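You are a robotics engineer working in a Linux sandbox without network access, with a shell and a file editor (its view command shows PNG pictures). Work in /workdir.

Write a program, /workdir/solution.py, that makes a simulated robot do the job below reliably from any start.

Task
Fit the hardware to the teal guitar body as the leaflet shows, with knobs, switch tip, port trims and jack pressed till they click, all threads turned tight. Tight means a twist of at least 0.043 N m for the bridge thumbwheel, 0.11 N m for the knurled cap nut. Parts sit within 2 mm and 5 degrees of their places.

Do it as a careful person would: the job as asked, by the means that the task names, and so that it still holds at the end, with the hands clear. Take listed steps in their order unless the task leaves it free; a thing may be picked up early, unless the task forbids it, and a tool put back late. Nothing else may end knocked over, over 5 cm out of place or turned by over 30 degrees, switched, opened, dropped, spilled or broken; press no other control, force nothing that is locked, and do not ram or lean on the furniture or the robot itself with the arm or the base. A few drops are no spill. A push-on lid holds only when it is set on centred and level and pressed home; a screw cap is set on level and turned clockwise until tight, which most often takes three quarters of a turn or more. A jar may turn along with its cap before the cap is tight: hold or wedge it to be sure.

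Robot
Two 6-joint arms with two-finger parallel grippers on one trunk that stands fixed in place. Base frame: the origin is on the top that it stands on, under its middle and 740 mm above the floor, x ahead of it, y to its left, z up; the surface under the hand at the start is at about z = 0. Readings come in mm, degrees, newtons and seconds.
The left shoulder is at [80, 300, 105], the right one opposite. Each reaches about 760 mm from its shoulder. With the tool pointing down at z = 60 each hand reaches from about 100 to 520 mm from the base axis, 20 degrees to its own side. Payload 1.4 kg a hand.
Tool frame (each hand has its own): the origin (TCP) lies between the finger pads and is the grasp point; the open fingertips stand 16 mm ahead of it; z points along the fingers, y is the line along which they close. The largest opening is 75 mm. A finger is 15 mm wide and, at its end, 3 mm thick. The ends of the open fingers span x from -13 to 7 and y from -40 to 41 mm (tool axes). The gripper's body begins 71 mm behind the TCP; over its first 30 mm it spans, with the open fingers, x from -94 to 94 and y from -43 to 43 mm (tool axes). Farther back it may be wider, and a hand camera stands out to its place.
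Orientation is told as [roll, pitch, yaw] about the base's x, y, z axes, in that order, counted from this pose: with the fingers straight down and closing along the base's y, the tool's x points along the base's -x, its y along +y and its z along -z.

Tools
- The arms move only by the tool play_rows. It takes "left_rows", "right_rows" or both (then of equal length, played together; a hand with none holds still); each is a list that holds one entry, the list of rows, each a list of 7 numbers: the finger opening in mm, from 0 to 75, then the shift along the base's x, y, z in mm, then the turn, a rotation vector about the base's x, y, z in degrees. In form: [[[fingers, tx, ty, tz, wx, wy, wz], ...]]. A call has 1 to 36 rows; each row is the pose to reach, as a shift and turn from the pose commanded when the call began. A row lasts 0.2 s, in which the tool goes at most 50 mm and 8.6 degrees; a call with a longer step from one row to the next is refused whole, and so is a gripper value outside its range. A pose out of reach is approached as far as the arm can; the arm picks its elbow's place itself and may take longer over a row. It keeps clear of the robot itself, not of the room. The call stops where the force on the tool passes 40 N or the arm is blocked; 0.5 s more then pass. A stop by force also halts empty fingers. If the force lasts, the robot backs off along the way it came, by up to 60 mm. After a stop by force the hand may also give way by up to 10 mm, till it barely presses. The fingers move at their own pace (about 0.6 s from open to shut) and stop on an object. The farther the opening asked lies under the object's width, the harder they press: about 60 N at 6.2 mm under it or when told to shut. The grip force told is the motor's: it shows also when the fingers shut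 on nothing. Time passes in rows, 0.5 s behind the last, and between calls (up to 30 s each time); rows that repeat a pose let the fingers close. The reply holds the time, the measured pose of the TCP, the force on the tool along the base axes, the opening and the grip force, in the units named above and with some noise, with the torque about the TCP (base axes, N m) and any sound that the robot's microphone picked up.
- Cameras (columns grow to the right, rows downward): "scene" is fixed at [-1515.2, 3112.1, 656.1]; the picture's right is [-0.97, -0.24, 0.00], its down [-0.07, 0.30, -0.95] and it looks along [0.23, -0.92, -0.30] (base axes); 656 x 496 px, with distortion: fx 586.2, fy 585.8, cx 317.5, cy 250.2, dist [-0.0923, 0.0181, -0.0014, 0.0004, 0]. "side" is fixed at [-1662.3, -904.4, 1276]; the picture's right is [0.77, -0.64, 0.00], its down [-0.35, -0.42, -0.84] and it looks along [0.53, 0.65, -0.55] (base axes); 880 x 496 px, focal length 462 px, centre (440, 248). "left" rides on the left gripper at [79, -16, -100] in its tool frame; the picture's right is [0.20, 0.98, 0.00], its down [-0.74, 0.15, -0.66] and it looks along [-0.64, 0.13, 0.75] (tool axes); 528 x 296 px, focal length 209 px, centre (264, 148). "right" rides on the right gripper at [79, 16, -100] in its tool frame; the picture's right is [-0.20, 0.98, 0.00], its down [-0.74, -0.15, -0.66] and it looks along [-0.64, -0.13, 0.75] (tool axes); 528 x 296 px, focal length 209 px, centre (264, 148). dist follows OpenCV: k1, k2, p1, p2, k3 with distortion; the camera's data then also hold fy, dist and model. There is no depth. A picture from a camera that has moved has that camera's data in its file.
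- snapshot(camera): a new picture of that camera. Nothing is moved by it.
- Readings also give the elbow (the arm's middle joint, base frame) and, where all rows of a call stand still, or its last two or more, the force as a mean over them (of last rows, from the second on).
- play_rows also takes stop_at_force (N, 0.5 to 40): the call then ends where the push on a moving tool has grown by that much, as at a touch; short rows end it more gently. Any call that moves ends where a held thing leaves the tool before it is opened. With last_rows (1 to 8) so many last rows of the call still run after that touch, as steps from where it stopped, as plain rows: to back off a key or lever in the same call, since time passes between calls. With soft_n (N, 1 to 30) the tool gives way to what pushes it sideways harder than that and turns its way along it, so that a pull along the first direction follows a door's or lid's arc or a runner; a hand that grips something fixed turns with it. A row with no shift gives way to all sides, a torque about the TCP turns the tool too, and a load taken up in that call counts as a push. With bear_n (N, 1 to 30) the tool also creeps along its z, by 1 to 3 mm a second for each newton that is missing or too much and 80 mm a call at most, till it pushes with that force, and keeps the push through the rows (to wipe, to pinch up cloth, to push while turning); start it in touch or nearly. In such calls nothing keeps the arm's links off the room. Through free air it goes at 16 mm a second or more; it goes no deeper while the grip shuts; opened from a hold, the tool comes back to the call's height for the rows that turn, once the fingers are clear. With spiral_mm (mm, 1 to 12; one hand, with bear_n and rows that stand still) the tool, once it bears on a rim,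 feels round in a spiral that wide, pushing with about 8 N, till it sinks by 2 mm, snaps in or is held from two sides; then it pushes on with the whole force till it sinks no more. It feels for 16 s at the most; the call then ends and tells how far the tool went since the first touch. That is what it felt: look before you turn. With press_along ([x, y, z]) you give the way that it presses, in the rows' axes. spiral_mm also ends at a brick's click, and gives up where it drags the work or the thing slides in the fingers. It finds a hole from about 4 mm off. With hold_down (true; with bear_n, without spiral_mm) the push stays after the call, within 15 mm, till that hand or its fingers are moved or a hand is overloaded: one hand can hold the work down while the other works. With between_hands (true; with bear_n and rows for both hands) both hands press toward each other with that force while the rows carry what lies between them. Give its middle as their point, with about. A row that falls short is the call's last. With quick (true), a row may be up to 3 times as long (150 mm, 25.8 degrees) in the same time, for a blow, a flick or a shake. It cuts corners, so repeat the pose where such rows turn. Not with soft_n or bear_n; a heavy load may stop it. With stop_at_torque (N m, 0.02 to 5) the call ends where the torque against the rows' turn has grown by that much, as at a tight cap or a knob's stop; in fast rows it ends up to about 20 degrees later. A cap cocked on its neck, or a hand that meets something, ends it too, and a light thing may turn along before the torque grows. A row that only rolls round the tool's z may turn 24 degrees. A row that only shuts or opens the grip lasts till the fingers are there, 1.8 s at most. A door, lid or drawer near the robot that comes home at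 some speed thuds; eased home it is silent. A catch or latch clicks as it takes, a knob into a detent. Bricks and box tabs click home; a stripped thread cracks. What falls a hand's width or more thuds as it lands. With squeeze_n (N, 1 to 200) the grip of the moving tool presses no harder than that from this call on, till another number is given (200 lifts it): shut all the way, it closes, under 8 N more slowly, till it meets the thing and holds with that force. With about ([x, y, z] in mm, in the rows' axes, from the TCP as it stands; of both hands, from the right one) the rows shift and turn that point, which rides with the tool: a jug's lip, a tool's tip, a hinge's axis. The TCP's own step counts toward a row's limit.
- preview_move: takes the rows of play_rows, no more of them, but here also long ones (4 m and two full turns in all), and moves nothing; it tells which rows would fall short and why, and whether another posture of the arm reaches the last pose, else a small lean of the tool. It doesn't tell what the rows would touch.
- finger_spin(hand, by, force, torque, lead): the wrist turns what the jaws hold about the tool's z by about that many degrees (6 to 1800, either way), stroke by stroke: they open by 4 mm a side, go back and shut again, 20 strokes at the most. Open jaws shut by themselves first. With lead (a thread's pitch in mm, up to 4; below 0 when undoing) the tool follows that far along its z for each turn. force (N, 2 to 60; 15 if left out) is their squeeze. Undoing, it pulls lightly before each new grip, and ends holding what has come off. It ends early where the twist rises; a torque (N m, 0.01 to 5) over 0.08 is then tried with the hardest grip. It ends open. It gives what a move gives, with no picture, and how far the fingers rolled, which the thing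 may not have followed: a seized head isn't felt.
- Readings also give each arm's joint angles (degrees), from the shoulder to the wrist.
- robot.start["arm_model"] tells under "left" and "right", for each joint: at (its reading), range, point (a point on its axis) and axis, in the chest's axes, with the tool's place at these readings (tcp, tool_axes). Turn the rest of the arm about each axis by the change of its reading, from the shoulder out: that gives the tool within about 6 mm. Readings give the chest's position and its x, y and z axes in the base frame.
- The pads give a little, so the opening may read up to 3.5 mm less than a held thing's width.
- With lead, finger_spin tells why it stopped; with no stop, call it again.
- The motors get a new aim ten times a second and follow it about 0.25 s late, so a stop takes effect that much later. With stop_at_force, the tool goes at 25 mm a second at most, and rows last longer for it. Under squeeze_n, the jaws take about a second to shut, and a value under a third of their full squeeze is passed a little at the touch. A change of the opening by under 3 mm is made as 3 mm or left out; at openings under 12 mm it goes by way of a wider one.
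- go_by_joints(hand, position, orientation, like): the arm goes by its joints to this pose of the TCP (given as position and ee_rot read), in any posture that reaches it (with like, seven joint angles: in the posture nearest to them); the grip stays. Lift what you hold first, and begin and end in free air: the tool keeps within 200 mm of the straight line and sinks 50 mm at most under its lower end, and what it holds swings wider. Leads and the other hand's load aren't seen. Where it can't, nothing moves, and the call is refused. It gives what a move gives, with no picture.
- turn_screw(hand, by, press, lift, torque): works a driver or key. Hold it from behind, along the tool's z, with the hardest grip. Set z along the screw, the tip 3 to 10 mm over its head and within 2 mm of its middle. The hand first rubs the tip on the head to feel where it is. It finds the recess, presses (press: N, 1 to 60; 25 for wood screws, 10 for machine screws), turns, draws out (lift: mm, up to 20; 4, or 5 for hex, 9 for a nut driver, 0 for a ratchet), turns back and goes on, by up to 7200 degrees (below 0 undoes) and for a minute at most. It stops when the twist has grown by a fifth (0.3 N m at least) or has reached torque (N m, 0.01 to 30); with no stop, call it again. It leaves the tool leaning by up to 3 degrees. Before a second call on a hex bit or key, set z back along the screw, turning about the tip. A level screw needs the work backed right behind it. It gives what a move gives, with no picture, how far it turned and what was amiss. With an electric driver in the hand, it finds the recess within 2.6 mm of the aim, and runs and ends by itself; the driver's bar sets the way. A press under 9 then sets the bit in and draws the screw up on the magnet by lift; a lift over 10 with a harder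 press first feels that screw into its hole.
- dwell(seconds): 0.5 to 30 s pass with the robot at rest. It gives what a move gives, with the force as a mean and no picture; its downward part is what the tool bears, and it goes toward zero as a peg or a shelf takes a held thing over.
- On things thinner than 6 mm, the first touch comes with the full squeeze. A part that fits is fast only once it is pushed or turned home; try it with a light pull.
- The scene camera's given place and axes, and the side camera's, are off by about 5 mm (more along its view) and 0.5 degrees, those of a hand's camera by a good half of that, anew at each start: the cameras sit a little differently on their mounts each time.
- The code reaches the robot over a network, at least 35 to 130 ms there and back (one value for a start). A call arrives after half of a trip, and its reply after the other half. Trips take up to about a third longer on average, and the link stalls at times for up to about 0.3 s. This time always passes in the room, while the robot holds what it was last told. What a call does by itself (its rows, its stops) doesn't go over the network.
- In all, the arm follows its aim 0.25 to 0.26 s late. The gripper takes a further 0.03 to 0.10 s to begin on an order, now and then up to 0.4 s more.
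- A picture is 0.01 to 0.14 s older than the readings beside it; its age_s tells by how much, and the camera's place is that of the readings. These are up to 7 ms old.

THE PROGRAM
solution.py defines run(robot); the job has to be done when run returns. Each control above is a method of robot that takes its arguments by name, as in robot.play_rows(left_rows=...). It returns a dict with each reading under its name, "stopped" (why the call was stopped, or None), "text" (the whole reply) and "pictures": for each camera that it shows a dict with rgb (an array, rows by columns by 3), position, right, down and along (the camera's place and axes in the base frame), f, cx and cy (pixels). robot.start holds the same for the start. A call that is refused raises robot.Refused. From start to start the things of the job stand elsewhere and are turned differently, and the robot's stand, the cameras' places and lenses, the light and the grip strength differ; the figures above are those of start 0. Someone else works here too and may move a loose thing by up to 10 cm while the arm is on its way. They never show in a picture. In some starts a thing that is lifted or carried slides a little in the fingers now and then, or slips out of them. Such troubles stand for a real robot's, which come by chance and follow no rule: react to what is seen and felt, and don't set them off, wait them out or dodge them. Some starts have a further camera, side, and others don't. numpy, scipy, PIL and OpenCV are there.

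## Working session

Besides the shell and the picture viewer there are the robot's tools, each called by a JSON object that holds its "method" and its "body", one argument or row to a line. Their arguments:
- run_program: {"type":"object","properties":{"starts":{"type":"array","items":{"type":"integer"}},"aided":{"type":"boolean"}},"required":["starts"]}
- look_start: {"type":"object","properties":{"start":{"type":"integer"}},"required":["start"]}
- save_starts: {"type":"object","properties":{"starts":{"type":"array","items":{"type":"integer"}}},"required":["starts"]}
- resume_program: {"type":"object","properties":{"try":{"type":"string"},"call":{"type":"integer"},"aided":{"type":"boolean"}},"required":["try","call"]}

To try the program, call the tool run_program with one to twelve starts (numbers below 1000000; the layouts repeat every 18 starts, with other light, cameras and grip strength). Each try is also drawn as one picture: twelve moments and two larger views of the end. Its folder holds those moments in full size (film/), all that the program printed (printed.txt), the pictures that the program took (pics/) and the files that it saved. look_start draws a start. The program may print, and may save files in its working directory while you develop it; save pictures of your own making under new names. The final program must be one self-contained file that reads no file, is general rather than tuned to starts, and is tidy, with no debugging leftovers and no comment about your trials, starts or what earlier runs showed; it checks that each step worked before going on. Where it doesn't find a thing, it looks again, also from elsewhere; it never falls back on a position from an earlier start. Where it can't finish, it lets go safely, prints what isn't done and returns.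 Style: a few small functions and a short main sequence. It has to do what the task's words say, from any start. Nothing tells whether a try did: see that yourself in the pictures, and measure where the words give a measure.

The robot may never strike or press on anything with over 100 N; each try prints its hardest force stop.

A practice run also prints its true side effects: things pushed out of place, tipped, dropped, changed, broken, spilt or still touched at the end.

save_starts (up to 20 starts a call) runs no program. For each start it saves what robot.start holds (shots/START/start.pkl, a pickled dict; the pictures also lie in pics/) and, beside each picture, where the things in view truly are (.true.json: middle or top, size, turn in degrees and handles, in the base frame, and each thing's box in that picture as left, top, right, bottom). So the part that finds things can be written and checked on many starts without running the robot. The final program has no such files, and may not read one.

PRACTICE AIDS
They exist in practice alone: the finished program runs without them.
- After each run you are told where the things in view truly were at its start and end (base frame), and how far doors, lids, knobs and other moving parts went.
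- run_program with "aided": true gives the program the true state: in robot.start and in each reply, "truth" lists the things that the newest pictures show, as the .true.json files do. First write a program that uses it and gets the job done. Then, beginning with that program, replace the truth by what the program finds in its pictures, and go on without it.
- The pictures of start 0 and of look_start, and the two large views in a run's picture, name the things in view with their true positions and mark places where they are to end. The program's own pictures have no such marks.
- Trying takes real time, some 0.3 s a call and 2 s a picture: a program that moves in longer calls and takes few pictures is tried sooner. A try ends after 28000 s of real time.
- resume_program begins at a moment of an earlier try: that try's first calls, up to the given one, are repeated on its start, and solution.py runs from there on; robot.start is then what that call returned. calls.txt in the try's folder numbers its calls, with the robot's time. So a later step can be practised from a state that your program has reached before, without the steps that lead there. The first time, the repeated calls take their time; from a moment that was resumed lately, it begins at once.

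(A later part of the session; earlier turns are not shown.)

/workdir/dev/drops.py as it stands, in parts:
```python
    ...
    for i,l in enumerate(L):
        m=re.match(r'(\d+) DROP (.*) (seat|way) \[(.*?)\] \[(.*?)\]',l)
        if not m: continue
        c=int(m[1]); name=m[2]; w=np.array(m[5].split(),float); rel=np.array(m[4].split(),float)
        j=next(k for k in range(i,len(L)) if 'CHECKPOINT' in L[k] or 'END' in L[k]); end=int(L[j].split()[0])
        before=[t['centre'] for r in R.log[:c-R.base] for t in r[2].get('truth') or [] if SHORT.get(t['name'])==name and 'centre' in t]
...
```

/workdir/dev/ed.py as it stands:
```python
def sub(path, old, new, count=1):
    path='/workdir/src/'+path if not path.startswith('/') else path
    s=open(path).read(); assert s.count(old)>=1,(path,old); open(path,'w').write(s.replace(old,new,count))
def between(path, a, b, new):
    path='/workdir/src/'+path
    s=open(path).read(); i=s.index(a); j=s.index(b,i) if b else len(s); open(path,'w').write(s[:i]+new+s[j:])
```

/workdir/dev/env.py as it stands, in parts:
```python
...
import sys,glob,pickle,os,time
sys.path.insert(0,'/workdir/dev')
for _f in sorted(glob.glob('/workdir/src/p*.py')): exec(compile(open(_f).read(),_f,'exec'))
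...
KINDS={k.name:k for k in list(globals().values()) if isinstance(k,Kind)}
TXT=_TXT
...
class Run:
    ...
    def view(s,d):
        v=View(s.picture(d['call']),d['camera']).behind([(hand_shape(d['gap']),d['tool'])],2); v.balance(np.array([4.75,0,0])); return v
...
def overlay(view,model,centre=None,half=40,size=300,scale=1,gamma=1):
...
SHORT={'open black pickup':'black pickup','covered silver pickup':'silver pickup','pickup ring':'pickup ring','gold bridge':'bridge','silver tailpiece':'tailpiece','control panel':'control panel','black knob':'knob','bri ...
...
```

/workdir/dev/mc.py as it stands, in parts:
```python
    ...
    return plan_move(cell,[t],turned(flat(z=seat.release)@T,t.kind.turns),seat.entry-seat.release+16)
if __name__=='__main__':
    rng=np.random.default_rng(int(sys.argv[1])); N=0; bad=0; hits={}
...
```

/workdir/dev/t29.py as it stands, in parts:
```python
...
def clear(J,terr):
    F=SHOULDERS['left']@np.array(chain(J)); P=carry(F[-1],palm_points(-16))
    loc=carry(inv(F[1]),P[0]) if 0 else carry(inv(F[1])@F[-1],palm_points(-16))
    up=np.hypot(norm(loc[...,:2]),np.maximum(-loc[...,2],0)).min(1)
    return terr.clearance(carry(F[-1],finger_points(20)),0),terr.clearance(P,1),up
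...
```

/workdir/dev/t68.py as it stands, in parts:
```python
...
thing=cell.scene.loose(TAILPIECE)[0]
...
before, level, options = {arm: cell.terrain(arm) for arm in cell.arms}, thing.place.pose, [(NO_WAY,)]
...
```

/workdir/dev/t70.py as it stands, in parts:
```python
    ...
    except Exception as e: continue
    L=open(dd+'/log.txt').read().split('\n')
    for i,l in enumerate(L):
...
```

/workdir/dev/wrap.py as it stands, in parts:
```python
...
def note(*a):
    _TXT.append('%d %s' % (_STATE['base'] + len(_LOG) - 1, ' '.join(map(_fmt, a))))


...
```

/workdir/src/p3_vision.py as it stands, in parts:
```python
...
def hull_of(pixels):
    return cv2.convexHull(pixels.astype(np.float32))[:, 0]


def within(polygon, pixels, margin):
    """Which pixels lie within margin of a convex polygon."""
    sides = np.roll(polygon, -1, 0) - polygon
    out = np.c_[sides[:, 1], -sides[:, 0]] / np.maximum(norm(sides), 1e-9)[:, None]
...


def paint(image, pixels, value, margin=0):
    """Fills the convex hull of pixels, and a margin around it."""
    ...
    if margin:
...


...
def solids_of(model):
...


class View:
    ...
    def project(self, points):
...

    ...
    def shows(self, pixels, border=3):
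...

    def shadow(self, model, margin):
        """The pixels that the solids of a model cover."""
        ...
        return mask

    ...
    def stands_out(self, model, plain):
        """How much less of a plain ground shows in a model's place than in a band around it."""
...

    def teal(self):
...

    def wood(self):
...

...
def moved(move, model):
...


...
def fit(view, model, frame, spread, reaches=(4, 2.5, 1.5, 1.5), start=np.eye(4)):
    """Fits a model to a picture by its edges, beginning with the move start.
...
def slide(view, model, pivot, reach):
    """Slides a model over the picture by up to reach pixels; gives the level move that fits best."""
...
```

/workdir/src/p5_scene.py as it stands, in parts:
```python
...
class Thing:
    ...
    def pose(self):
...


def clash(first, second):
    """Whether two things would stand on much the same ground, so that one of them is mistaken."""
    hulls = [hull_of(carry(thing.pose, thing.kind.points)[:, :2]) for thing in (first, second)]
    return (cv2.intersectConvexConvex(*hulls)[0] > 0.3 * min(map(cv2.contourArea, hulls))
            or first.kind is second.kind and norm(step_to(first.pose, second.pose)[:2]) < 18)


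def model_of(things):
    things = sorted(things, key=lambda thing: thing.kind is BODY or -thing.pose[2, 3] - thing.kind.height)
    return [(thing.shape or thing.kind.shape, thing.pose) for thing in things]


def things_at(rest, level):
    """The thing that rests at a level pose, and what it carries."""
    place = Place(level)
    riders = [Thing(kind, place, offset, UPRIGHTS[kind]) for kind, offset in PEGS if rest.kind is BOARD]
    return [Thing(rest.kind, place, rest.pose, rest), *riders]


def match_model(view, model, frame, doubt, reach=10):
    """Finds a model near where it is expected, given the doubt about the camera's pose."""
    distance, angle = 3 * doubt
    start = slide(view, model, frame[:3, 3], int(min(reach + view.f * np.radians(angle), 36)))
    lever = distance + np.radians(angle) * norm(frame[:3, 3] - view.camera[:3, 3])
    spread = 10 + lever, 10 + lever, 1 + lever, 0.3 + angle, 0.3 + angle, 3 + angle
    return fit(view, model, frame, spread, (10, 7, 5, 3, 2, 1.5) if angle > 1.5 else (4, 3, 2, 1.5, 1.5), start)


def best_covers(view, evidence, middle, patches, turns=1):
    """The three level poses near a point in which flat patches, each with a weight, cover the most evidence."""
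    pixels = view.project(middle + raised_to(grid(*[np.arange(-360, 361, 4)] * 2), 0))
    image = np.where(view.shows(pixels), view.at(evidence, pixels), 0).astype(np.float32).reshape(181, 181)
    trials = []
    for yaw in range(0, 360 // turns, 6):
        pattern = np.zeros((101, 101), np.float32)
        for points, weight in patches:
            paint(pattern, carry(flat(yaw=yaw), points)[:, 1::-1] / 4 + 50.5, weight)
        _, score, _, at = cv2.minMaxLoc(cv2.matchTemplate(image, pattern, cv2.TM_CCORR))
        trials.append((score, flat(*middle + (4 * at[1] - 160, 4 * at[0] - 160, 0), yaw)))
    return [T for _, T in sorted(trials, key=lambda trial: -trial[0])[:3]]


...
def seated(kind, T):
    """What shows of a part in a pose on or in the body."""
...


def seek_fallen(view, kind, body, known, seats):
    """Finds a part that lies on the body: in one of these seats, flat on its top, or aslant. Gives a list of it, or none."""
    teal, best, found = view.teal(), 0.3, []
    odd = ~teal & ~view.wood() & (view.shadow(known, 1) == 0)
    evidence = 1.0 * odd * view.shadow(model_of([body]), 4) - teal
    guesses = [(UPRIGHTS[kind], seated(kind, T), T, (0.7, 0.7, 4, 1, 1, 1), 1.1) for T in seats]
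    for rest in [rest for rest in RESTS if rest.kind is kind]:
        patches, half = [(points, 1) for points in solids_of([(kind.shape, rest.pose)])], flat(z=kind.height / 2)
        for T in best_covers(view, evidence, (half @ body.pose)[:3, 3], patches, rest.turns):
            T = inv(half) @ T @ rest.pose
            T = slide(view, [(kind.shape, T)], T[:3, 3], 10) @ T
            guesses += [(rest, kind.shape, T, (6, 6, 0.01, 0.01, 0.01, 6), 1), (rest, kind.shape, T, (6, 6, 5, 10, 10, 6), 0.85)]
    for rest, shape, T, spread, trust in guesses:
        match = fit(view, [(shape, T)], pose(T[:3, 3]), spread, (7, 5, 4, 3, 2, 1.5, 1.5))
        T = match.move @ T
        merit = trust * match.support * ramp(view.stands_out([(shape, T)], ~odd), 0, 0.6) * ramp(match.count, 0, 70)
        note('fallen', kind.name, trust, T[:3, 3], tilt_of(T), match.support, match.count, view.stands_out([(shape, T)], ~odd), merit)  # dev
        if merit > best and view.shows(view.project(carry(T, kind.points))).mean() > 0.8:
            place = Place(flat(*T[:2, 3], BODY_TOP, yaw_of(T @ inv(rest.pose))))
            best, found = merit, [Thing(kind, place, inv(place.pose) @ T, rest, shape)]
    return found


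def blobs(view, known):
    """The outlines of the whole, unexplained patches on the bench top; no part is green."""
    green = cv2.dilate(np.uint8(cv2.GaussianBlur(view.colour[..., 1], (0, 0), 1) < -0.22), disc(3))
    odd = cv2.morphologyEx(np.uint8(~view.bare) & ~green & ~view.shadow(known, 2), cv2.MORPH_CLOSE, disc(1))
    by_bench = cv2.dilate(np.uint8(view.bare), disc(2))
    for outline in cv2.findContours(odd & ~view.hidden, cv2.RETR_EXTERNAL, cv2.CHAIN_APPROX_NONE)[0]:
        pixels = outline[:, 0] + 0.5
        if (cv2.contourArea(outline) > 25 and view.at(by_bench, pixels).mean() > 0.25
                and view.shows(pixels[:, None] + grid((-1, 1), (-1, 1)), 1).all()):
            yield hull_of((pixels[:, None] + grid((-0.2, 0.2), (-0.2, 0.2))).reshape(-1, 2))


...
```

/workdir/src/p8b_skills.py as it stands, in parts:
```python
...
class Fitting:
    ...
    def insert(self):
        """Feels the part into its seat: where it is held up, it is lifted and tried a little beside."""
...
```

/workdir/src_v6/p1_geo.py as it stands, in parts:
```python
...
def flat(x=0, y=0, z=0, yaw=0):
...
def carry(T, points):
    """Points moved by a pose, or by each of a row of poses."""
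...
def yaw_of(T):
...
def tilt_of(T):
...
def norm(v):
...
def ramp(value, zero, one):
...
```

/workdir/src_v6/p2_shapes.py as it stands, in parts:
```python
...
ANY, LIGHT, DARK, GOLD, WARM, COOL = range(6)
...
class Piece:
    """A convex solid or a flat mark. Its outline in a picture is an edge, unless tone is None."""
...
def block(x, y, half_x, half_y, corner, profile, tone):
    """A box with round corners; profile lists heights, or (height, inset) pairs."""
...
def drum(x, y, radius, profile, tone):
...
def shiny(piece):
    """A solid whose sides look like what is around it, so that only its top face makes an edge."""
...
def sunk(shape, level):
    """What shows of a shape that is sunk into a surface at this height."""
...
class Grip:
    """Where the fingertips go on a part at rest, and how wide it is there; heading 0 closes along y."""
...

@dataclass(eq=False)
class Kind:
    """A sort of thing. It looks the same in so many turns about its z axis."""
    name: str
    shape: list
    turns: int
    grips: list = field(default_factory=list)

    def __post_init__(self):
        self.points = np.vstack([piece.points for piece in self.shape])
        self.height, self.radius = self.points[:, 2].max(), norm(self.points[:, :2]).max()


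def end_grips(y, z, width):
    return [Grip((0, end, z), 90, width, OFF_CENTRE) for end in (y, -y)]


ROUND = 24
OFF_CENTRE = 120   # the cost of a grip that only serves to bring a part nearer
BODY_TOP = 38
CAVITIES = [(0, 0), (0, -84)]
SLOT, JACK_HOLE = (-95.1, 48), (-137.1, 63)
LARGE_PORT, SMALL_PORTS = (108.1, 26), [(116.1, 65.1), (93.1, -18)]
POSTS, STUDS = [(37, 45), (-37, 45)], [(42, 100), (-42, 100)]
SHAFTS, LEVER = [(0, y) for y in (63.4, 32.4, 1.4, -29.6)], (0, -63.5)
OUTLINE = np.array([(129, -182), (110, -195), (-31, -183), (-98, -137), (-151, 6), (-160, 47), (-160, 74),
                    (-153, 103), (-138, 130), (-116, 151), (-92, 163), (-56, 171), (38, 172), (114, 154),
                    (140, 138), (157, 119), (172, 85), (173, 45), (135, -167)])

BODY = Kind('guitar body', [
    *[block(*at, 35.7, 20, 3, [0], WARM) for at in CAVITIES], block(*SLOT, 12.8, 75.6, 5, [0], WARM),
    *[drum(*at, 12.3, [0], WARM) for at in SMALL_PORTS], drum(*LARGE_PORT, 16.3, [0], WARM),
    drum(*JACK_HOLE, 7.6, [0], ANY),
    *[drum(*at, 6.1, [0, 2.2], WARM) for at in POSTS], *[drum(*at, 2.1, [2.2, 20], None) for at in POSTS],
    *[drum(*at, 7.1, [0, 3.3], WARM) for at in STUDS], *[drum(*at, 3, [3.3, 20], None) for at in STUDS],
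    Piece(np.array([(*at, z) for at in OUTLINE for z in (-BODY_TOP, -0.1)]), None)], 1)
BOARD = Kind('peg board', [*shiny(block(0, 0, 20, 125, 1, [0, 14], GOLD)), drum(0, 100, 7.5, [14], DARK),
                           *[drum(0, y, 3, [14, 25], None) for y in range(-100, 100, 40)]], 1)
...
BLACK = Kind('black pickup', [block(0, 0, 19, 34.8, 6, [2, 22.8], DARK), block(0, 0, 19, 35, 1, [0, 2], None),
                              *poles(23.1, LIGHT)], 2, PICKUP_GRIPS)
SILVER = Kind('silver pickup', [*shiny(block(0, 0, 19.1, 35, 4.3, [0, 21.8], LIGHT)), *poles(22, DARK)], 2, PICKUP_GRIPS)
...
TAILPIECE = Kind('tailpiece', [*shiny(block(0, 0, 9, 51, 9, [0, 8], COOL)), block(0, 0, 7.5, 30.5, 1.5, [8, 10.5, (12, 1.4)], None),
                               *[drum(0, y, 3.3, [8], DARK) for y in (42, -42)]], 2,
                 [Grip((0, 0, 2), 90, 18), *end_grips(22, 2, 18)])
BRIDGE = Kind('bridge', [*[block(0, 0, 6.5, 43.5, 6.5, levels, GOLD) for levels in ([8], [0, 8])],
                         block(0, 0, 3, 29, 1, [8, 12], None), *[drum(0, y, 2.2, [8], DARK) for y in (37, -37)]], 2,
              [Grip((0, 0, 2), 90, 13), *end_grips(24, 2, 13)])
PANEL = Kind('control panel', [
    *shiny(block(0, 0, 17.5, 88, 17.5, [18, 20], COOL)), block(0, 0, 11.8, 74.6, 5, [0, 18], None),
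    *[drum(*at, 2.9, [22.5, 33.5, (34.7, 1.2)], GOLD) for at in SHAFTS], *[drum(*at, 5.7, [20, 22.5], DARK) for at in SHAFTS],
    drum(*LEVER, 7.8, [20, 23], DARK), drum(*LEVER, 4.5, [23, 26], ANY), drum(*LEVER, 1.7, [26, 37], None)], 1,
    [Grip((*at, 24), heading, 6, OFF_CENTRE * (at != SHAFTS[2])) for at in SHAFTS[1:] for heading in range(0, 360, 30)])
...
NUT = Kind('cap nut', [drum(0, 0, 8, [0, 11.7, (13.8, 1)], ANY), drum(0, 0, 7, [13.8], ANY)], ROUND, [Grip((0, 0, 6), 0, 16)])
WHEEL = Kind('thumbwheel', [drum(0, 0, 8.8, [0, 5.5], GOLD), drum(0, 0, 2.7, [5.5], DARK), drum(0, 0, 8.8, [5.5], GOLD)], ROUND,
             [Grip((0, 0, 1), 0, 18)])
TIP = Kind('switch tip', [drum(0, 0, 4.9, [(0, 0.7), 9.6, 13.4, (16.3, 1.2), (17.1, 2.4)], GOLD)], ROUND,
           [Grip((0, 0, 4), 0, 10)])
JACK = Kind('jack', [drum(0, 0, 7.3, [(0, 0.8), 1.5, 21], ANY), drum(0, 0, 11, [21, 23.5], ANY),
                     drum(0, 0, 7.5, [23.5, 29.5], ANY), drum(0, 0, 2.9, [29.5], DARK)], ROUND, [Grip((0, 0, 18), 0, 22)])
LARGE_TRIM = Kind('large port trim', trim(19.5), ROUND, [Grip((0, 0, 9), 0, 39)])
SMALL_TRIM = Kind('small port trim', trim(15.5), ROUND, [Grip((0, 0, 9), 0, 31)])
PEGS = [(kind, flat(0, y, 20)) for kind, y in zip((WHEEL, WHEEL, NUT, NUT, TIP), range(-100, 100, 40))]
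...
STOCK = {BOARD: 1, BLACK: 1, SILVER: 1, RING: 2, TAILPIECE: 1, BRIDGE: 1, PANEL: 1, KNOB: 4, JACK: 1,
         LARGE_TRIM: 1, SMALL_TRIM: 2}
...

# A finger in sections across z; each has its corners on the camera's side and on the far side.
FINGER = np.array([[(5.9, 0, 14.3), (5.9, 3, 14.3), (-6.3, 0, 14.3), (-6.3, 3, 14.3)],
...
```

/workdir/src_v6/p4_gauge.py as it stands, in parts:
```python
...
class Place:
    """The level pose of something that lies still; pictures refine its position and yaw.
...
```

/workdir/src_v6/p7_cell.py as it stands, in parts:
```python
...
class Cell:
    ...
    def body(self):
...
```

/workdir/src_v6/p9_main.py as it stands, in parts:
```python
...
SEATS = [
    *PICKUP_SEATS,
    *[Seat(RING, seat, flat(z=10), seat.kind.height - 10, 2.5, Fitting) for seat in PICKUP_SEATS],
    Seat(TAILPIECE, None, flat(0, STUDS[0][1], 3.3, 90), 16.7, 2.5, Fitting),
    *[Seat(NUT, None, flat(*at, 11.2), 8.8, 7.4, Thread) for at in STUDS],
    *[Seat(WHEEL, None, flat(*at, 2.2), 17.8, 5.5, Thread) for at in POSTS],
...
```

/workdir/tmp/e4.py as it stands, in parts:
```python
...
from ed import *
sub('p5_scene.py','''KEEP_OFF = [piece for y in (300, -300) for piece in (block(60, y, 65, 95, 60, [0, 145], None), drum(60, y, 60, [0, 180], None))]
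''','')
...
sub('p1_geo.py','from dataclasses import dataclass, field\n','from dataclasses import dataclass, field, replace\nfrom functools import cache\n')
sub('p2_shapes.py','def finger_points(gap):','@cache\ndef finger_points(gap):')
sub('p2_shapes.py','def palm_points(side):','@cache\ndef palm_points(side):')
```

View /workdir/tmp/v.png

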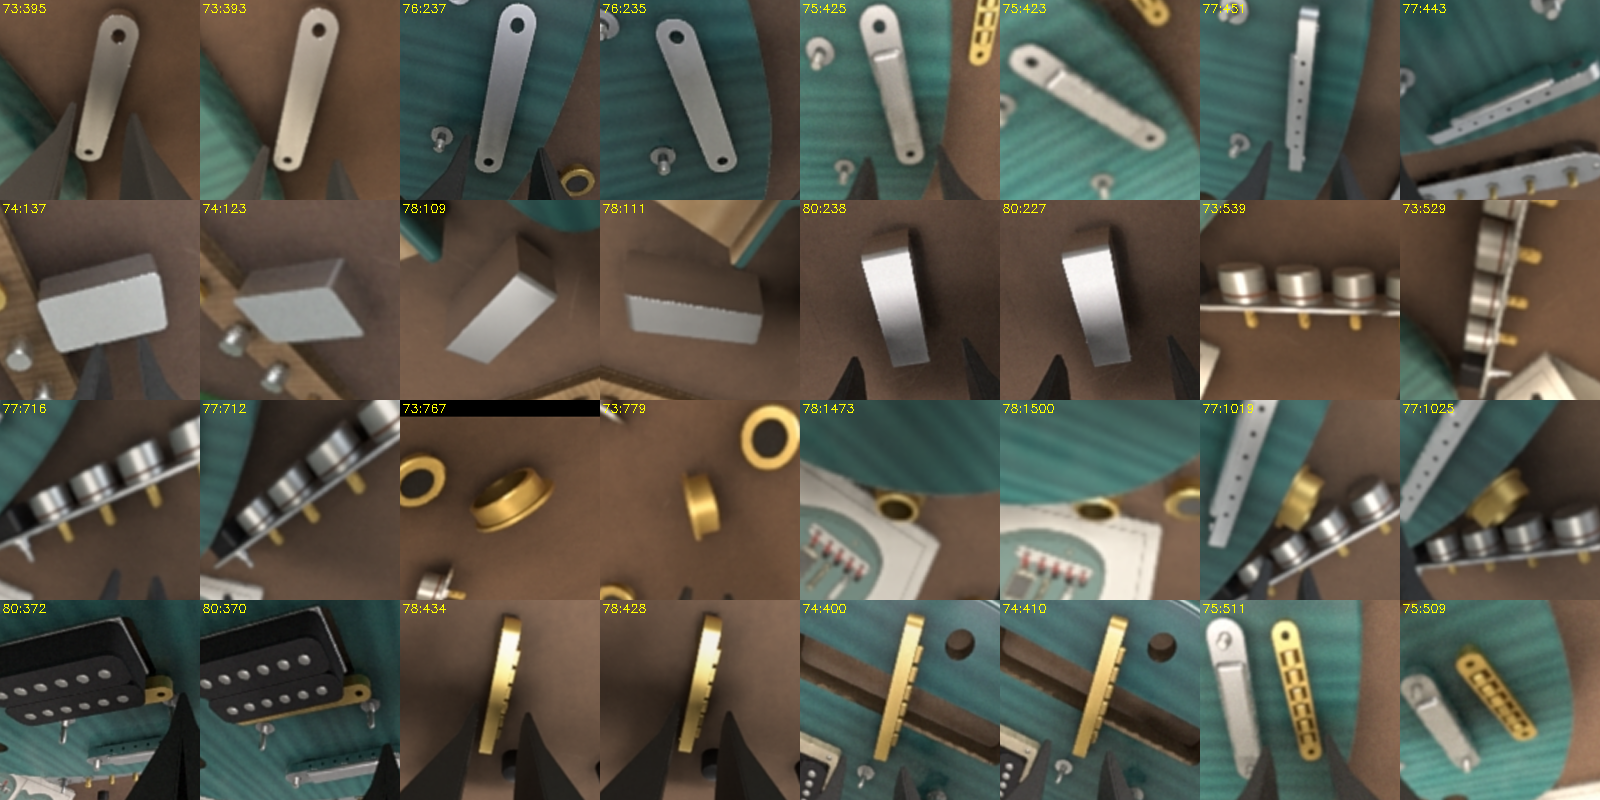

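```bash
cd /workdir; cat > tmp/e1.py <<'EOF'
import sys; sys.path.insert(0,'/workdir/dev')
from ed import *
sub('p2_shapes.py',"""    *shiny(block(0, 0, 17.5, 88, 17.5, [18, 20], COOL)), block(0, 0, 11.8, 74.6, 5, [0, 18], None),
""","""    *shiny(block(0, 0, 17.5, 88, 17.5, [18, 20], COOL)),
    *[drum(*at, 11.8, [0, 18], None) for at in SHAFTS], block(*LEVER, 9, 11, 1, [0, 18], None),
""")
between('p2_shapes.py','@dataclass(eq=False)\nclass Rest','# A finger in sections','''@dataclass(eq=False)
class Rest:
    """A way in which a kind of thing lies, with the grips that it then offers; an overturned one has its own look."""
    kind: Kind
    pose: np.ndarray
    turns: int
    grips: list
    look: list = None


def overturned(kind, roll, turns, *girths):
    """The rest of a part that has rolled about its y axis; a girth gives a point of it, a heading and its width there."""
    points = carry(pose(turn=(0, roll, 0)), kind.points)
    T = pose((-(points[:, 0].min() + points[:, 0].max()) / 2, 0, -points[:, 2].min()), (0, roll, 0))
    solids = [Piece(carry(T, piece.points).round(2), piece.tone or ANY) for piece in kind.shape if piece.solid]
    look = [piece for solid in solids for piece in (shiny(solid) if kind in (SILVER, TAILPIECE) else [solid])]
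    grips = [Grip(carry(T, point) - (0, 0, 4), heading + turn, width) for point, heading, width in girths for turn in (0, 180)]
    return Rest(kind, T, turns, grips, look)


UPRIGHTS = {kind: Rest(kind, np.eye(4), kind.turns, kind.grips) for kind in (*STOCK, NUT, WHEEL, TIP)}
LYING_JACK = Rest(JACK, flat(z=9.7) @ pose(turn=(0, 80.5, 0)) @ flat(z=-15), 1,
                  [*[Grip((7.2, 0, 5.5), heading, 22) for heading in (0, 180)],
                   *[Grip((0, 0, 3), heading, 31, OFF_CENTRE) for heading in (90, 270)]])
RESTS = [
    *UPRIGHTS.values(), LYING_JACK,
    *[overturned(kind, 90, 1, ((0, 0, 11), 0, 70), ((-5, 0, 11), 90, 22)) for kind in (BLACK, SILVER)],
    *[overturned(kind, 180, 2, ((0, 0, 10), 0, 70), ((0, 0, 10), 90, 38)) for kind in (BLACK, SILVER)],
    *[overturned(kind, 90, 1, *[((0, y, 6), 90, 12) for y in (0, 20, -20)]) for kind in (TAILPIECE, BRIDGE)],
    *[overturned(PANEL, roll, 1, *[((*at, 30), 0, 6) for at in SHAFTS[1:]]) for roll in (71, -71)],
    *[overturned(kind, 73, 1, ((0, 0, 13.5), 0, 2 * kind.radius)) for kind in (LARGE_TRIM, SMALL_TRIM)],
    *[overturned(kind, 180, ROUND, ((0, 0, 4), 0, 2 * kind.radius - 6.4)) for kind in (LARGE_TRIM, SMALL_TRIM)]]
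# These look alike either way up, but for the relief of their tops.
FLIPPED = {kind: overturned(kind, 180, 2, *[((0, y, 4), 90, kind.grips[0].width) for y in (0, 20, -20)])
           for kind in (TAILPIECE, BRIDGE)}

''')
EOF
python3 tmp/e1.py; cat > dev/t71.py <<'EOF'
import sys; sys.path.insert(0,'/workdir/dev')
from env import *
for r in [*RESTS,*FLIPPED.values()]:
    if r.look:
        p=carry(r.pose,r.kind.points); print(r.kind.name, round(tilt_of(r.pose)), p.min(0),p.max(0), [np.round(g.point,1).tolist() for g in r.grips[::2]], np.sort(p[:,2])[:40:8], np.ptp(p[p[:,2]<0.6,0]))
EOF
python3 dev/t71.py
```

```text
black pickup 90 [-11.55 -35.     0.  ] [11.55 35.   38.  ] [[-0.6, 0.0, 15.0], [-0.6, 0.0, 20.0]] [0.   0.13 0.5  1.   2.26] 22.799999999999997
silver pickup 90 [-11. -35.   0.] [11.  35.  38.2] [[0.0, 0.0, 15.1], [0.0, 0.0, 20.1]] [0.   0.11 0.43 1.62 2.43] 21.799999999999997
black pickup 180 [-19. -35.   0.] [19.  35.  23.1] [[-0.0, 0.0, 9.1], [-0.0, 0.0, 9.1]] [0. 0. 0. 0. 0.] 38.0
silver pickup 180 [-19.1 -35.    0. ] [19.1 35.  22. ] [[-0.0, 0.0, 8.0], [-0.0, 0.0, 8.0]] [0. 0. 0. 0. 0.] 38.2
tailpiece 90 [ -6. -51.   0.] [ 6. 51. 18.] [[0.0, 0.0, 5.0], [0.0, 20.0, 5.0], [0.0, -20.0, 5.0]] [0.   0.23 0.89 1.7  2.25] 7.999999999999999
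bridge 90 [ -6.  -43.5   0. ] [ 6.  43.5 13. ] [[0.0, 0.0, 2.5], [0.0, 20.0, 2.5], [0.0, -20.0, 2.5]] [0.   0.16 0.64 2.45 3.5 ] 8.0
control panel 71 [-19.69 -88.     0.  ] [19.69 88.   34.22] [[12.5, 32.4, 16.9], [12.5, 1.4, 16.9], [12.5, -29.6, 16.9]] [0.   0.28 0.47 1.1  1.54] 18.97139238683384
control panel 71 [-19.69 -88.     0.  ] [19.69 88.   34.22] [[-12.5, 32.4, 16.9], [-12.5, 1.4, 16.9], [-12.5, -29.6, 16.9]] [0.   0.28 0.47 1.1  1.54] 18.97139238683384
large port trim 73 [-12.11 -19.5    0.  ] [12.11 19.5  37.86] [[5.3, 0.0, 15.1]] [0.   0.57 1.16 1.97 2.89] 14.520597267721687
small port trim 73 [-10.94 -15.5    0.  ] [10.94 15.5  30.21] [[5.3, 0.0, 11.3]] [0.   0.57 1.16 1.84 2.51] 14.520597267721685
large port trim 180 [-19.5 -19.5   0. ] [19.5 19.5 15. ] [[0.0, 0.0, 7.0]] [0. 0. 0. 0. 0.] 37.0
small port trim 180 [-15.5 -15.5   0. ] [15.5 15.5 15. ] [[-0.0, 0.0, 7.0]] [0. 0. 0. 0. 0.] 29.0
tailpiece 180 [ -9. -51.   0.] [ 9. 51. 12.] [[-0.0, 0.0, 4.0], [-0.0, 20.0, 4.0], [-0.0, -20.0, 4.0]] [0.  0.  1.5 1.5 4. ] 12.2
bridge 180 [ -6.5 -43.5   0. ] [ 6.5 43.5 12. ] [[0.0, 0.0, 4.0], [0.0, 20.0, 4.0], [0.0, -20.0, 4.0]] [0. 0. 4. 4. 4.] 6.0
```

```bash
cd /workdir; cat > tmp/e2.py <<'EOF'
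import sys; sys.path.insert(0,'/workdir/dev')
from ed import *
between('p5_scene.py','@dataclass(eq=False)\nclass Thing','def clash','''@dataclass(eq=False)
class Thing:
    """Something on the bench. Things that ride on one another share a place; loose parts have a rest.

    A part is upset when it lies on the body, aslant or overturned.
    """
    kind: Kind
    place: Place
    offset: np.ndarray
    rest: Rest = None
    shape: list = None
    upset: bool = False

    @property
    def pose(self):
        return self.place.pose @ self.offset

    @property
    def model(self):
        if self.rest and self.rest.look:
            return self.rest.look, self.pose @ inv(self.rest.pose)
        return self.shape or self.kind.shape, self.pose


''')
between('p5_scene.py','def model_of','def match_model','''def model_of(things):
    return [thing.model for thing in sorted(things, key=lambda thing: thing.kind is BODY or -thing.pose[2, 3] - thing.kind.height)]


def things_at(rest, level):
    """The thing that rests at a level pose, and what it carries."""
    place = Place(level)
    riders = [Thing(kind, place, offset, UPRIGHTS[kind]) for kind, offset in PEGS if rest.kind is BOARD]
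    return [Thing(rest.kind, place, rest.pose, rest, upset=bool(rest.look) or level[2, 3] > 1), *riders]


''')
sub('p5_scene.py','''"""The three level poses near a point in which flat patches, each with a weight, cover the most evidence."""''','''"""The three level poses near a point in which flat patches, each with a weight and margin, cover the most evidence."""''')
sub('p5_scene.py','''        for points, weight in patches:
            paint(pattern, carry(flat(yaw=yaw), points)[:, 1::-1] / 4 + 50.5, weight)''','''        for points, *how in patches:
            paint(pattern, carry(flat(yaw=yaw), points)[:, 1::-1] / 4 + 50.5, *how)''')
between('p5_scene.py','def seek_fallen','def blobs','''def lying_guesses(view, rest, evidence, where, body):
    """Things of a rest that would cover the most evidence near a pose, on the bench or on the body."""
    solids, half = solids_of([(rest.kind.shape, rest.pose)]), flat(z=carry(rest.pose, rest.kind.points)[:, 2].max() / 2)
    patches = [*[(points, -0.3, 3) for points in solids], *[(points, 1) for points in solids]]
    for z in (0, BODY_TOP):
        for T in best_covers(view, evidence, np.r_[where[:2, 3], z + half[2, 3]], patches, rest.turns):
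            if within(hull_of(OUTLINE), carry(inv(body.pose), [T[:3, 3]])[:, :2], 0)[0] == bool(z):
                model = model_of(things_at(rest, inv(half) @ T))
                yield from things_at(rest, slide(view, model, T[:3, 3], 12) @ inv(half) @ T)


def seek_fallen(view, kind, where, seats, body, others):
    """Finds a part that fell near a pose: in one of these seats on the body, or lying flat or aslant. Gives it, or None."""
    plain, best, found = view.teal() | view.bare & (view.shadow([body.model], 0) == 0), 0.3, None
    odd = ~plain & ~(view.wood() & (view.shadow([body.model], 0) > 0)) & (view.shadow(model_of(others), 1) == 0)
    guesses = [(Thing(kind, body.place, T, UPRIGHTS[kind], seated(kind, body.pose @ T)), (0.7, 0.7, 4, 1, 1, 1), 1.1) for T in seats]
    for rest in [rest for rest in RESTS if rest.kind is kind]:
        for guess in lying_guesses(view, rest, 1.0 * odd - plain, where, body):
            guesses += [(guess, (6, 6, 0.01, 0.01, 0.01, 6), 1), (guess, (6, 6, 5, 10, 10, 6), 0.85)]
    for guess, spread, trust in guesses:
        match = fit(view, [guess.model], pose(guess.pose[:3, 3]), spread, (7, 5, 4, 3, 2, 1.5, 1.5))
        T, stark = match.move @ guess.pose, view.stands_out(moved(match.move, [guess.model]), ~odd)
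        merit = trust * match.support * ramp(stark, 0, 0.6) * ramp(match.count, 0, 70) * (0.9 if guess.rest.look else 1)
        note('fallen', kind.name, tilt_of(guess.rest.pose), trust, T[:3, 3], tilt_of(T), match.support, match.count, stark, merit)  # dev
        if merit > best and view.shows(view.project(carry(T, kind.points))).mean() > 0.8:
            place = Place(flat(*T[:2, 3], guess.place.first[2, 3], yaw_of(T @ inv(guess.rest.pose))))
            best, found = merit, replace(guess, place=place, offset=inv(place.pose) @ T, upset=guess.upset or trust != 1)
    return found


''')
EOF
python3 tmp/e2.py; cat > dev/t72.py <<'EOF'
import sys; sys.path.insert(0,'/workdir/dev')
from env import *
import re,collections
def cases(prefixes):
  for dd in sorted(d for p in prefixes for d in glob.glob(f'/workdir/runs/{p}*')):
    R=Run(os.path.basename(dd)); L=open(dd+'/log.txt').read().split('\n')
    for i,l in enumerate(L):
        m=re.match(r'(\d+) DROP (.*) (seat|way) \[(.*?)\] \[(.*?)\]',l)
        if not m: continue
        c=int(m[1]); name=m[2]; w=np.array(m[5].split(),float)
        j=next(k for k in range(i,len(L)) if 'CHECKPOINT' in L[k] or 'END' in L[k]); end=int(L[j].split()[0])
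        nxt=next((int(x.split()[0]) for x in L[i:j] if ' gripped' in x or 'SHOVE' in x),end)
        before=[t['centre'] for r in R.log[:c-R.base] for t in r[2].get('truth') or [] if SHORT.get(t['name'])==name and 'centre' in t]
        tr=None
        for r in R.log[c+4-R.base:end-R.base]:
            ts=[t for t in r[2].get('truth') or [] if SHORT.get(t['name'])==name and 'centre' in t and norm(np.subtract(t['centre'][:2],w[:2]))<170 and not any(norm(np.subtract(t['centre'],b))<3 for b in before)]
            if ts: tr=ts[0]; break
        if tr: yield dd[-2:],R,c,nxt,KINDS[name],w,tr
def things_of(d,kind,w):
    out=[]
    for n,T,loose,lv in d['things']:
        if n==kind.name and loose and norm(T[:2,3]-w[:2])<170: continue
        out.append(Thing(KINDS[n],Place(T),np.eye(4),None,None if lv is None else sunk(KINDS[n].shape,lv)))
    return out
def seats_of(kind):
    def P(s): return (P(s.host) if s.host else np.eye(4))@s.offset
    return [P(s) for s in SEATS if s.kind is kind]
if __name__=='__main__':
  only=sys.argv[2:]; ims=[]
  for s,R,c,nxt,kind,w,tr in cases(sys.argv[1].split(',')):
    if only and f'{s}:{c}' not in only: continue
    out=[]; t0=time.time(); n=0
    for d in [d for d in R.dumps if c+3<d['call']<nxt and not d['load']][:8]:
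        v=R.view(d); th=things_of(d,kind,w); body=[t for t in th if t.kind is BODY][0]
        seats=[T for T in seats_of(kind) if not any(t.kind is kind and norm((body.pose@T)[:2,3]-t.pose[:2,3])<3 for t in th)][:1]
        TXT.clear(); f=seek_fallen(v,kind,flat(*w),seats,body,[t for t in th if t is not body]); n+=1
        if only: print(d['call']); print('\n'.join(sorted(TXT,key=lambda l:-float(l.split()[-1]))[:5]))
        if f:
            p=carry(f.pose,(0,0,kind.height/2)); sh=body.pose[:2,3]-(352,round((body.pose[1,3]-10.5)/100)*100+11.5)
            out.append('%s%s t%.0f r%.0f m%.2f'%('' if norm(p[:2]-sh-tr['centre'][:2])<12 else 'XX',(p-np.r_[sh,0]-tr['centre']).round().astype(int).tolist(),tilt_of(f.pose),tilt_of(f.rest.pose),max(float(l.split()[-1]) for l in TXT)))
            im=overlay(v,[f.model],p,max(kind.radius*1.3,35),200); im=cv2.resize(im,(200,200)); cv2.putText(im,'%s:%d t%d/%.0f'%(s,d['call'],tr['tilt'],tilt_of(f.pose)),(2,12),0,0.45,(255,255,0))
            if len(out)-out.count('-')==1: ims.append(im)
            if len(out)-out.count('-')==2: break
        else: out.append('-')
    print(s,c,kind.name[:9],'z%d'%tr['centre'][2],'T%d'%tr['tilt'],'|',' '.join(out),'%.1fs'%((time.time()-t0)/max(n,1)),flush=True)
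  ims+=[np.zeros((200,200,3),np.uint8)]*(-len(ims)%8)
  cv2.imwrite('/workdir/tmp/v%s.png'%sys.argv[1][-1],np.vstack([np.hstack(ims[k:k+8]) for k in range(0,len(ims),8)])[:,:,::-1])
EOF
export OMP_NUM_THREADS=1 OPENBLAS_NUM_THREADS=1; (python3 dev/t72.py 027_start73,027_start74,027_start75,027_start76 > tmp/a.txt 2>&1 &  python3 dev/t72.py 027_start77,027_start78,027_start79,027_start80 > tmp/b.txt 2>&1; wait); cat tmp/a.txt tmp/b.txt
```

```text
73 102 black pic z50 T0 | [0, 0, 0] t0 r0 m0.86 [0, 0, 0] t0 r0 m0.85 0.8s
73 173 silver pi z34 T53 | XX[-11, 28, 22] t105 r90 m0.48 XX[-46, 154, 15] t180 r180 m0.35 0.8s
73 316 pickup ri z4 T0 | [0, 0, 0] t0 r0 m1.00 - - 0.2s
73 386 tailpiece z6 T180 | [1, 3, 0] t0 r0 m0.66 [2, -1, 0] t0 r0 m0.84 0.6s
73 447 bridge z44 T0 | [0, 0, 0] t0 r0 m0.72 XX[12, -3, 0] t93 r90 m0.74 0.6s
73 518 control p z17 T71 | [0, -2, 0] t71 r71 m0.35 - - - [1, -1, 0] t71 r71 m0.49 2.3s
73 642 jack z46 T74 | - XX[-18, 24, -36] t80 r80 m0.62 [0, 0, 2] t80 r80 m0.78 0.5s
73 743 large por z17 T73 | XX[81, -187, 39] t48 r73 m0.42 - [3, 2, 0] t73 r73 m0.46 0.6s
73 1104 small por z52 T73 | [0, 5, -3] t68 r73 m0.53 - - - 0.4s
74 100 black pic z45 T9 | [1, 0, -5] t1 r0 m0.55 0.8s
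74 114 silver pi z12 T180 | - - - - - XX[161, 110, -1] t180 r180 m0.31 - - 0.8s
74 227 pickup ri z42 T0 | [1, -1, 0] t0 r0 m0.97 [1, 0, 0] t0 r0 m0.91 0.4s
74 286 tailpiece z63 T0 | XX[15, 10, -21] t143 r90 m0.65 [4, -1, -23] t144 r90 m0.50 0.6s
74 393 bridge z45 T90 | [-1, -2, -1] t90 r90 m0.66 [1, -1, -1] t90 r90 m0.66 0.6s
74 553 jack z32 T0 | [0, -2, 1] t1 r0 m0.82 - - - 0.4s
74 593 large por z46 T0 | [-1, 1, 0] t0 r0 m0.90 [-1, 1, 0] t0 r0 m0.91 0.6s
74 668 small por z41 T16 | [-1, 1, 2] t15 r0 m0.56 [-4, 4, 2] t12 r0 m0.41 0.5s
74 1759 small por z46 T0 | XX[16, -78, -11] t0 r0 m0.94 XX[16, -78, -12] t0 r0 m0.70 0.5s
75 92 black pic z44 T16 | [0, 1, -3] t2 r0 m0.71 - - - - - 0.8s
75 129 silver pi z50 T0 | [0, -1, -1] t0 r0 m0.90 [0, -1, -1] t180 r180 m0.85 0.8s
75 310 pickup ri z49 T19 | [0, -2, 1] t17 r0 m0.64 [0, -1, 1] t18 r0 m0.73 0.3s
75 377 pickup ri z49 T18 | [-1, -1, 0] t19 r0 m0.64 XX[25, 40, 0] t13 r0 m0.36 0.3s
75 418 tailpiece z44 T0 | [-1, -4, -2] t142 r90 m0.71 [0, -2, 0] t0 r0 m0.53 0.5s
75 494 bridge z44 T0 | [-4, -2, 5] t6 r0 m0.66 - [0, 0, 0] t0 r0 m0.74 0.6s
75 563 control p z62 T12 | - - [1, -1, -1] t10 r0 m0.59 - - - - - 2.2s
76 90 black pic z12 T0 | [-1, 0, 0] t0 r0 m0.73 [-1, 0, 0] t0 r0 m0.84 0.9s
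76 141 silver pi z44 T18 | [5, 4, -2] t173 r180 m0.57 [0, -1, 1] t17 r0 m0.85 0.9s
76 207 pickup ri z42 T0 | [0, -1, 1] t0 r0 m0.89 0.3s
76 230 tailpiece z44 T180 | [2, 0, 0] t0 r0 m0.84 [1, 0, 0] t0 r0 m0.80 0.5s
76 284 bridge z44 T0 | [0, 1, 0] t0 r0 m0.80 [0, 0, 0] t0 r0 m0.80 0.7s
76 344 control p z54 T74 | - - - - - - - - 1.7s
76 489 jack z10 T80 | - [-4, 2, 0] t81 r80 m0.49 - [-2, 1, 0] t81 r80 m0.71 0.6s
76 586 large por z46 T0 | - [0, 4, 0] t0 r0 m0.66 [0, 5, -1] t0 r0 m0.61 0.5s
76 663 small por z46 T0 | [1, 0, 8] t53 r73 m0.30 [1, -2, 0] t0 r0 m0.83 0.5s
76 740 small por z49 T0 | [2, 2, -3] t0 r0 m0.88 [3, 3, -3] t0 r0 m0.88 0.6s
77 103 black pic z50 T0 | [-1, 1, 0] t0 r0 m0.85 [0, 0, 0] t0 r0 m0.75 0.8s
77 183 silver pi z45 T9 | [2, 1, -2] t6 r0 m0.98 [1, -1, 3] t3 r0 m0.96 0.8s
77 296 pickup ri z49 T9 | [-3, -1, 1] t4 r0 m0.68 - - - - - - - 0.2s
77 434 tailpiece z47 T90 | XX[16, 10, 0] t90 r90 m0.31 - [2, 8, 0] t90 r90 m0.65 0.6s
77 641 bridge z44 T139 | [0, -1, 1] t20 r0 m0.51 XX[44, 24, -35] t28 r0 m0.49 0.7s
77 701 control p z17 T71 | - [2, 1, 6] t53 r71 m0.38 [0, -1, 3] t65 r71 m0.41 2.5s
77 880 jack z48 T81 | - [0, -1, 0] t81 r80 m0.71 - - - - - - 0.4s
77 1000 large por z21 T116 | - - - - - - [4, -3, -4] t73 r73 m0.46 - 0.6s
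77 1141 small por z42 T27 | [-2, 1, 2] t23 r0 m0.61 - - - - - - - 0.5s
77 1274 small por z42 T26 | [-3, 2, 3] t0 r0 m0.75 [-3, 3, 3] t17 r0 m0.62 0.5s
78 80 black pic z40 T0 | - [-2, 0, 1] t0 r0 m1.02 0.7s
78 96 silver pi z19 T90 | [-4, 1, 7] t95 r90 m0.59 [1, 1, 0] t90 r90 m0.43 0.8s
78 227 pickup ri z42 T0 | [-1, 0, 2] t1 r0 m0.82 0.3s
78 246 tailpiece z59 T30 | - - - - - - - - 0.5s
78 399 bridge z7 T90 | [9, 3, -6] t28 r0 m0.60 [5, 2, -1] t90 r90 m0.65 0.6s
78 1109 jack z48 T80 | [-2, 0, 0] t81 r80 m0.84 - - - - - - - 0.5s
78 1262 large por z41 T22 | [0, -1, 0] t22 r0 m0.70 [-1, -2, 2] t22 r0 m0.69 0.6s
78 1464 small por z8 T180 | - - - - - - 0.6s
79 81 black pic z50 T0 | [0, -1, 0] t0 r0 m0.86 [-1, -1, 0] t0 r0 m0.81 0.9s
79 155 silver pi z50 T0 | [0, 0, -1] t0 r0 m0.91 [0, 0, -1] t0 r0 m0.91 0.8s
79 231 pickup ri z49 T18 | [0, -1, 2] t18 r0 m0.85 - - - - - - - 0.2s
79 370 pickup ri z25 T28 | - - - - - 0.3s
79 479 tailpiece z57 T0 | - - - - - - - - 0.5s
79 608 bridge z64 T21 | [1, -5, -20] t90 r90 m0.58 [8, 3, -29] t6 r0 m0.45 0.6s
79 695 control p z55 T71 | [1, 1, 0] t71 r71 m0.67 - - - [1, 0, 0] t71 r71 m0.40 1.7s
79 956 jack z28 T7 | - - XX[121, -60, 16] t95 r80 m0.31 - - XX[-6, 22, 25] t0 r0 m0.43 0.4s
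79 1156 large por z51 T65 | [-2, -9, 7] t63 r73 m0.54 [3, -1, -3] t32 r0 m0.47 0.5s
79 1295 small por z61 T0 | - - - - - - - 0.4s
79 1460 small por z42 T27 | [2, 0, 3] t0 r0 m0.32 [-1, -2, 0] t22 r0 m0.48 0.5s
80 111 black pic z50 T0 | [0, -1, 0] t0 r0 m0.75 [0, -1, 0] t0 r0 m0.75 0.8s
80 202 silver pi z19 T90 | [7, -2, -4] t158 r180 m0.62 [-1, -2, 0] t90 r90 m0.76 0.8s
80 310 tailpiece z47 T0 | [0, 0, 0] t0 r0 m0.85 0.5s
80 351 bridge z44 T180 | [3, -1, 0] t0 r0 m0.85 [3, -1, 0] t0 r0 m0.80 0.5s
80 524 control p z56 T0 | [-1, -2, 0] t0 r0 m0.82 [-1, -1, 0] t0 r0 m0.80 1.9s
80 697 jack z10 T80 | [0, 0, 0] t81 r80 m0.44 [0, 0, 0] t81 r80 m0.74 0.5s
80 799 large por z41 T20 | [0, -1, 1] t20 r0 m0.54 [-1, -2, 1] t20 r0 m0.54 0.6s
80 917 small por z46 T0 | [-1, 0, 0] t0 r0 m0.84 - - 0.6s
80 1086 small por z46 T0 | - [0, -2, -1] t0 r0 m0.56 [0, -1, 0] t0 r0 m0.87 0.6s
```

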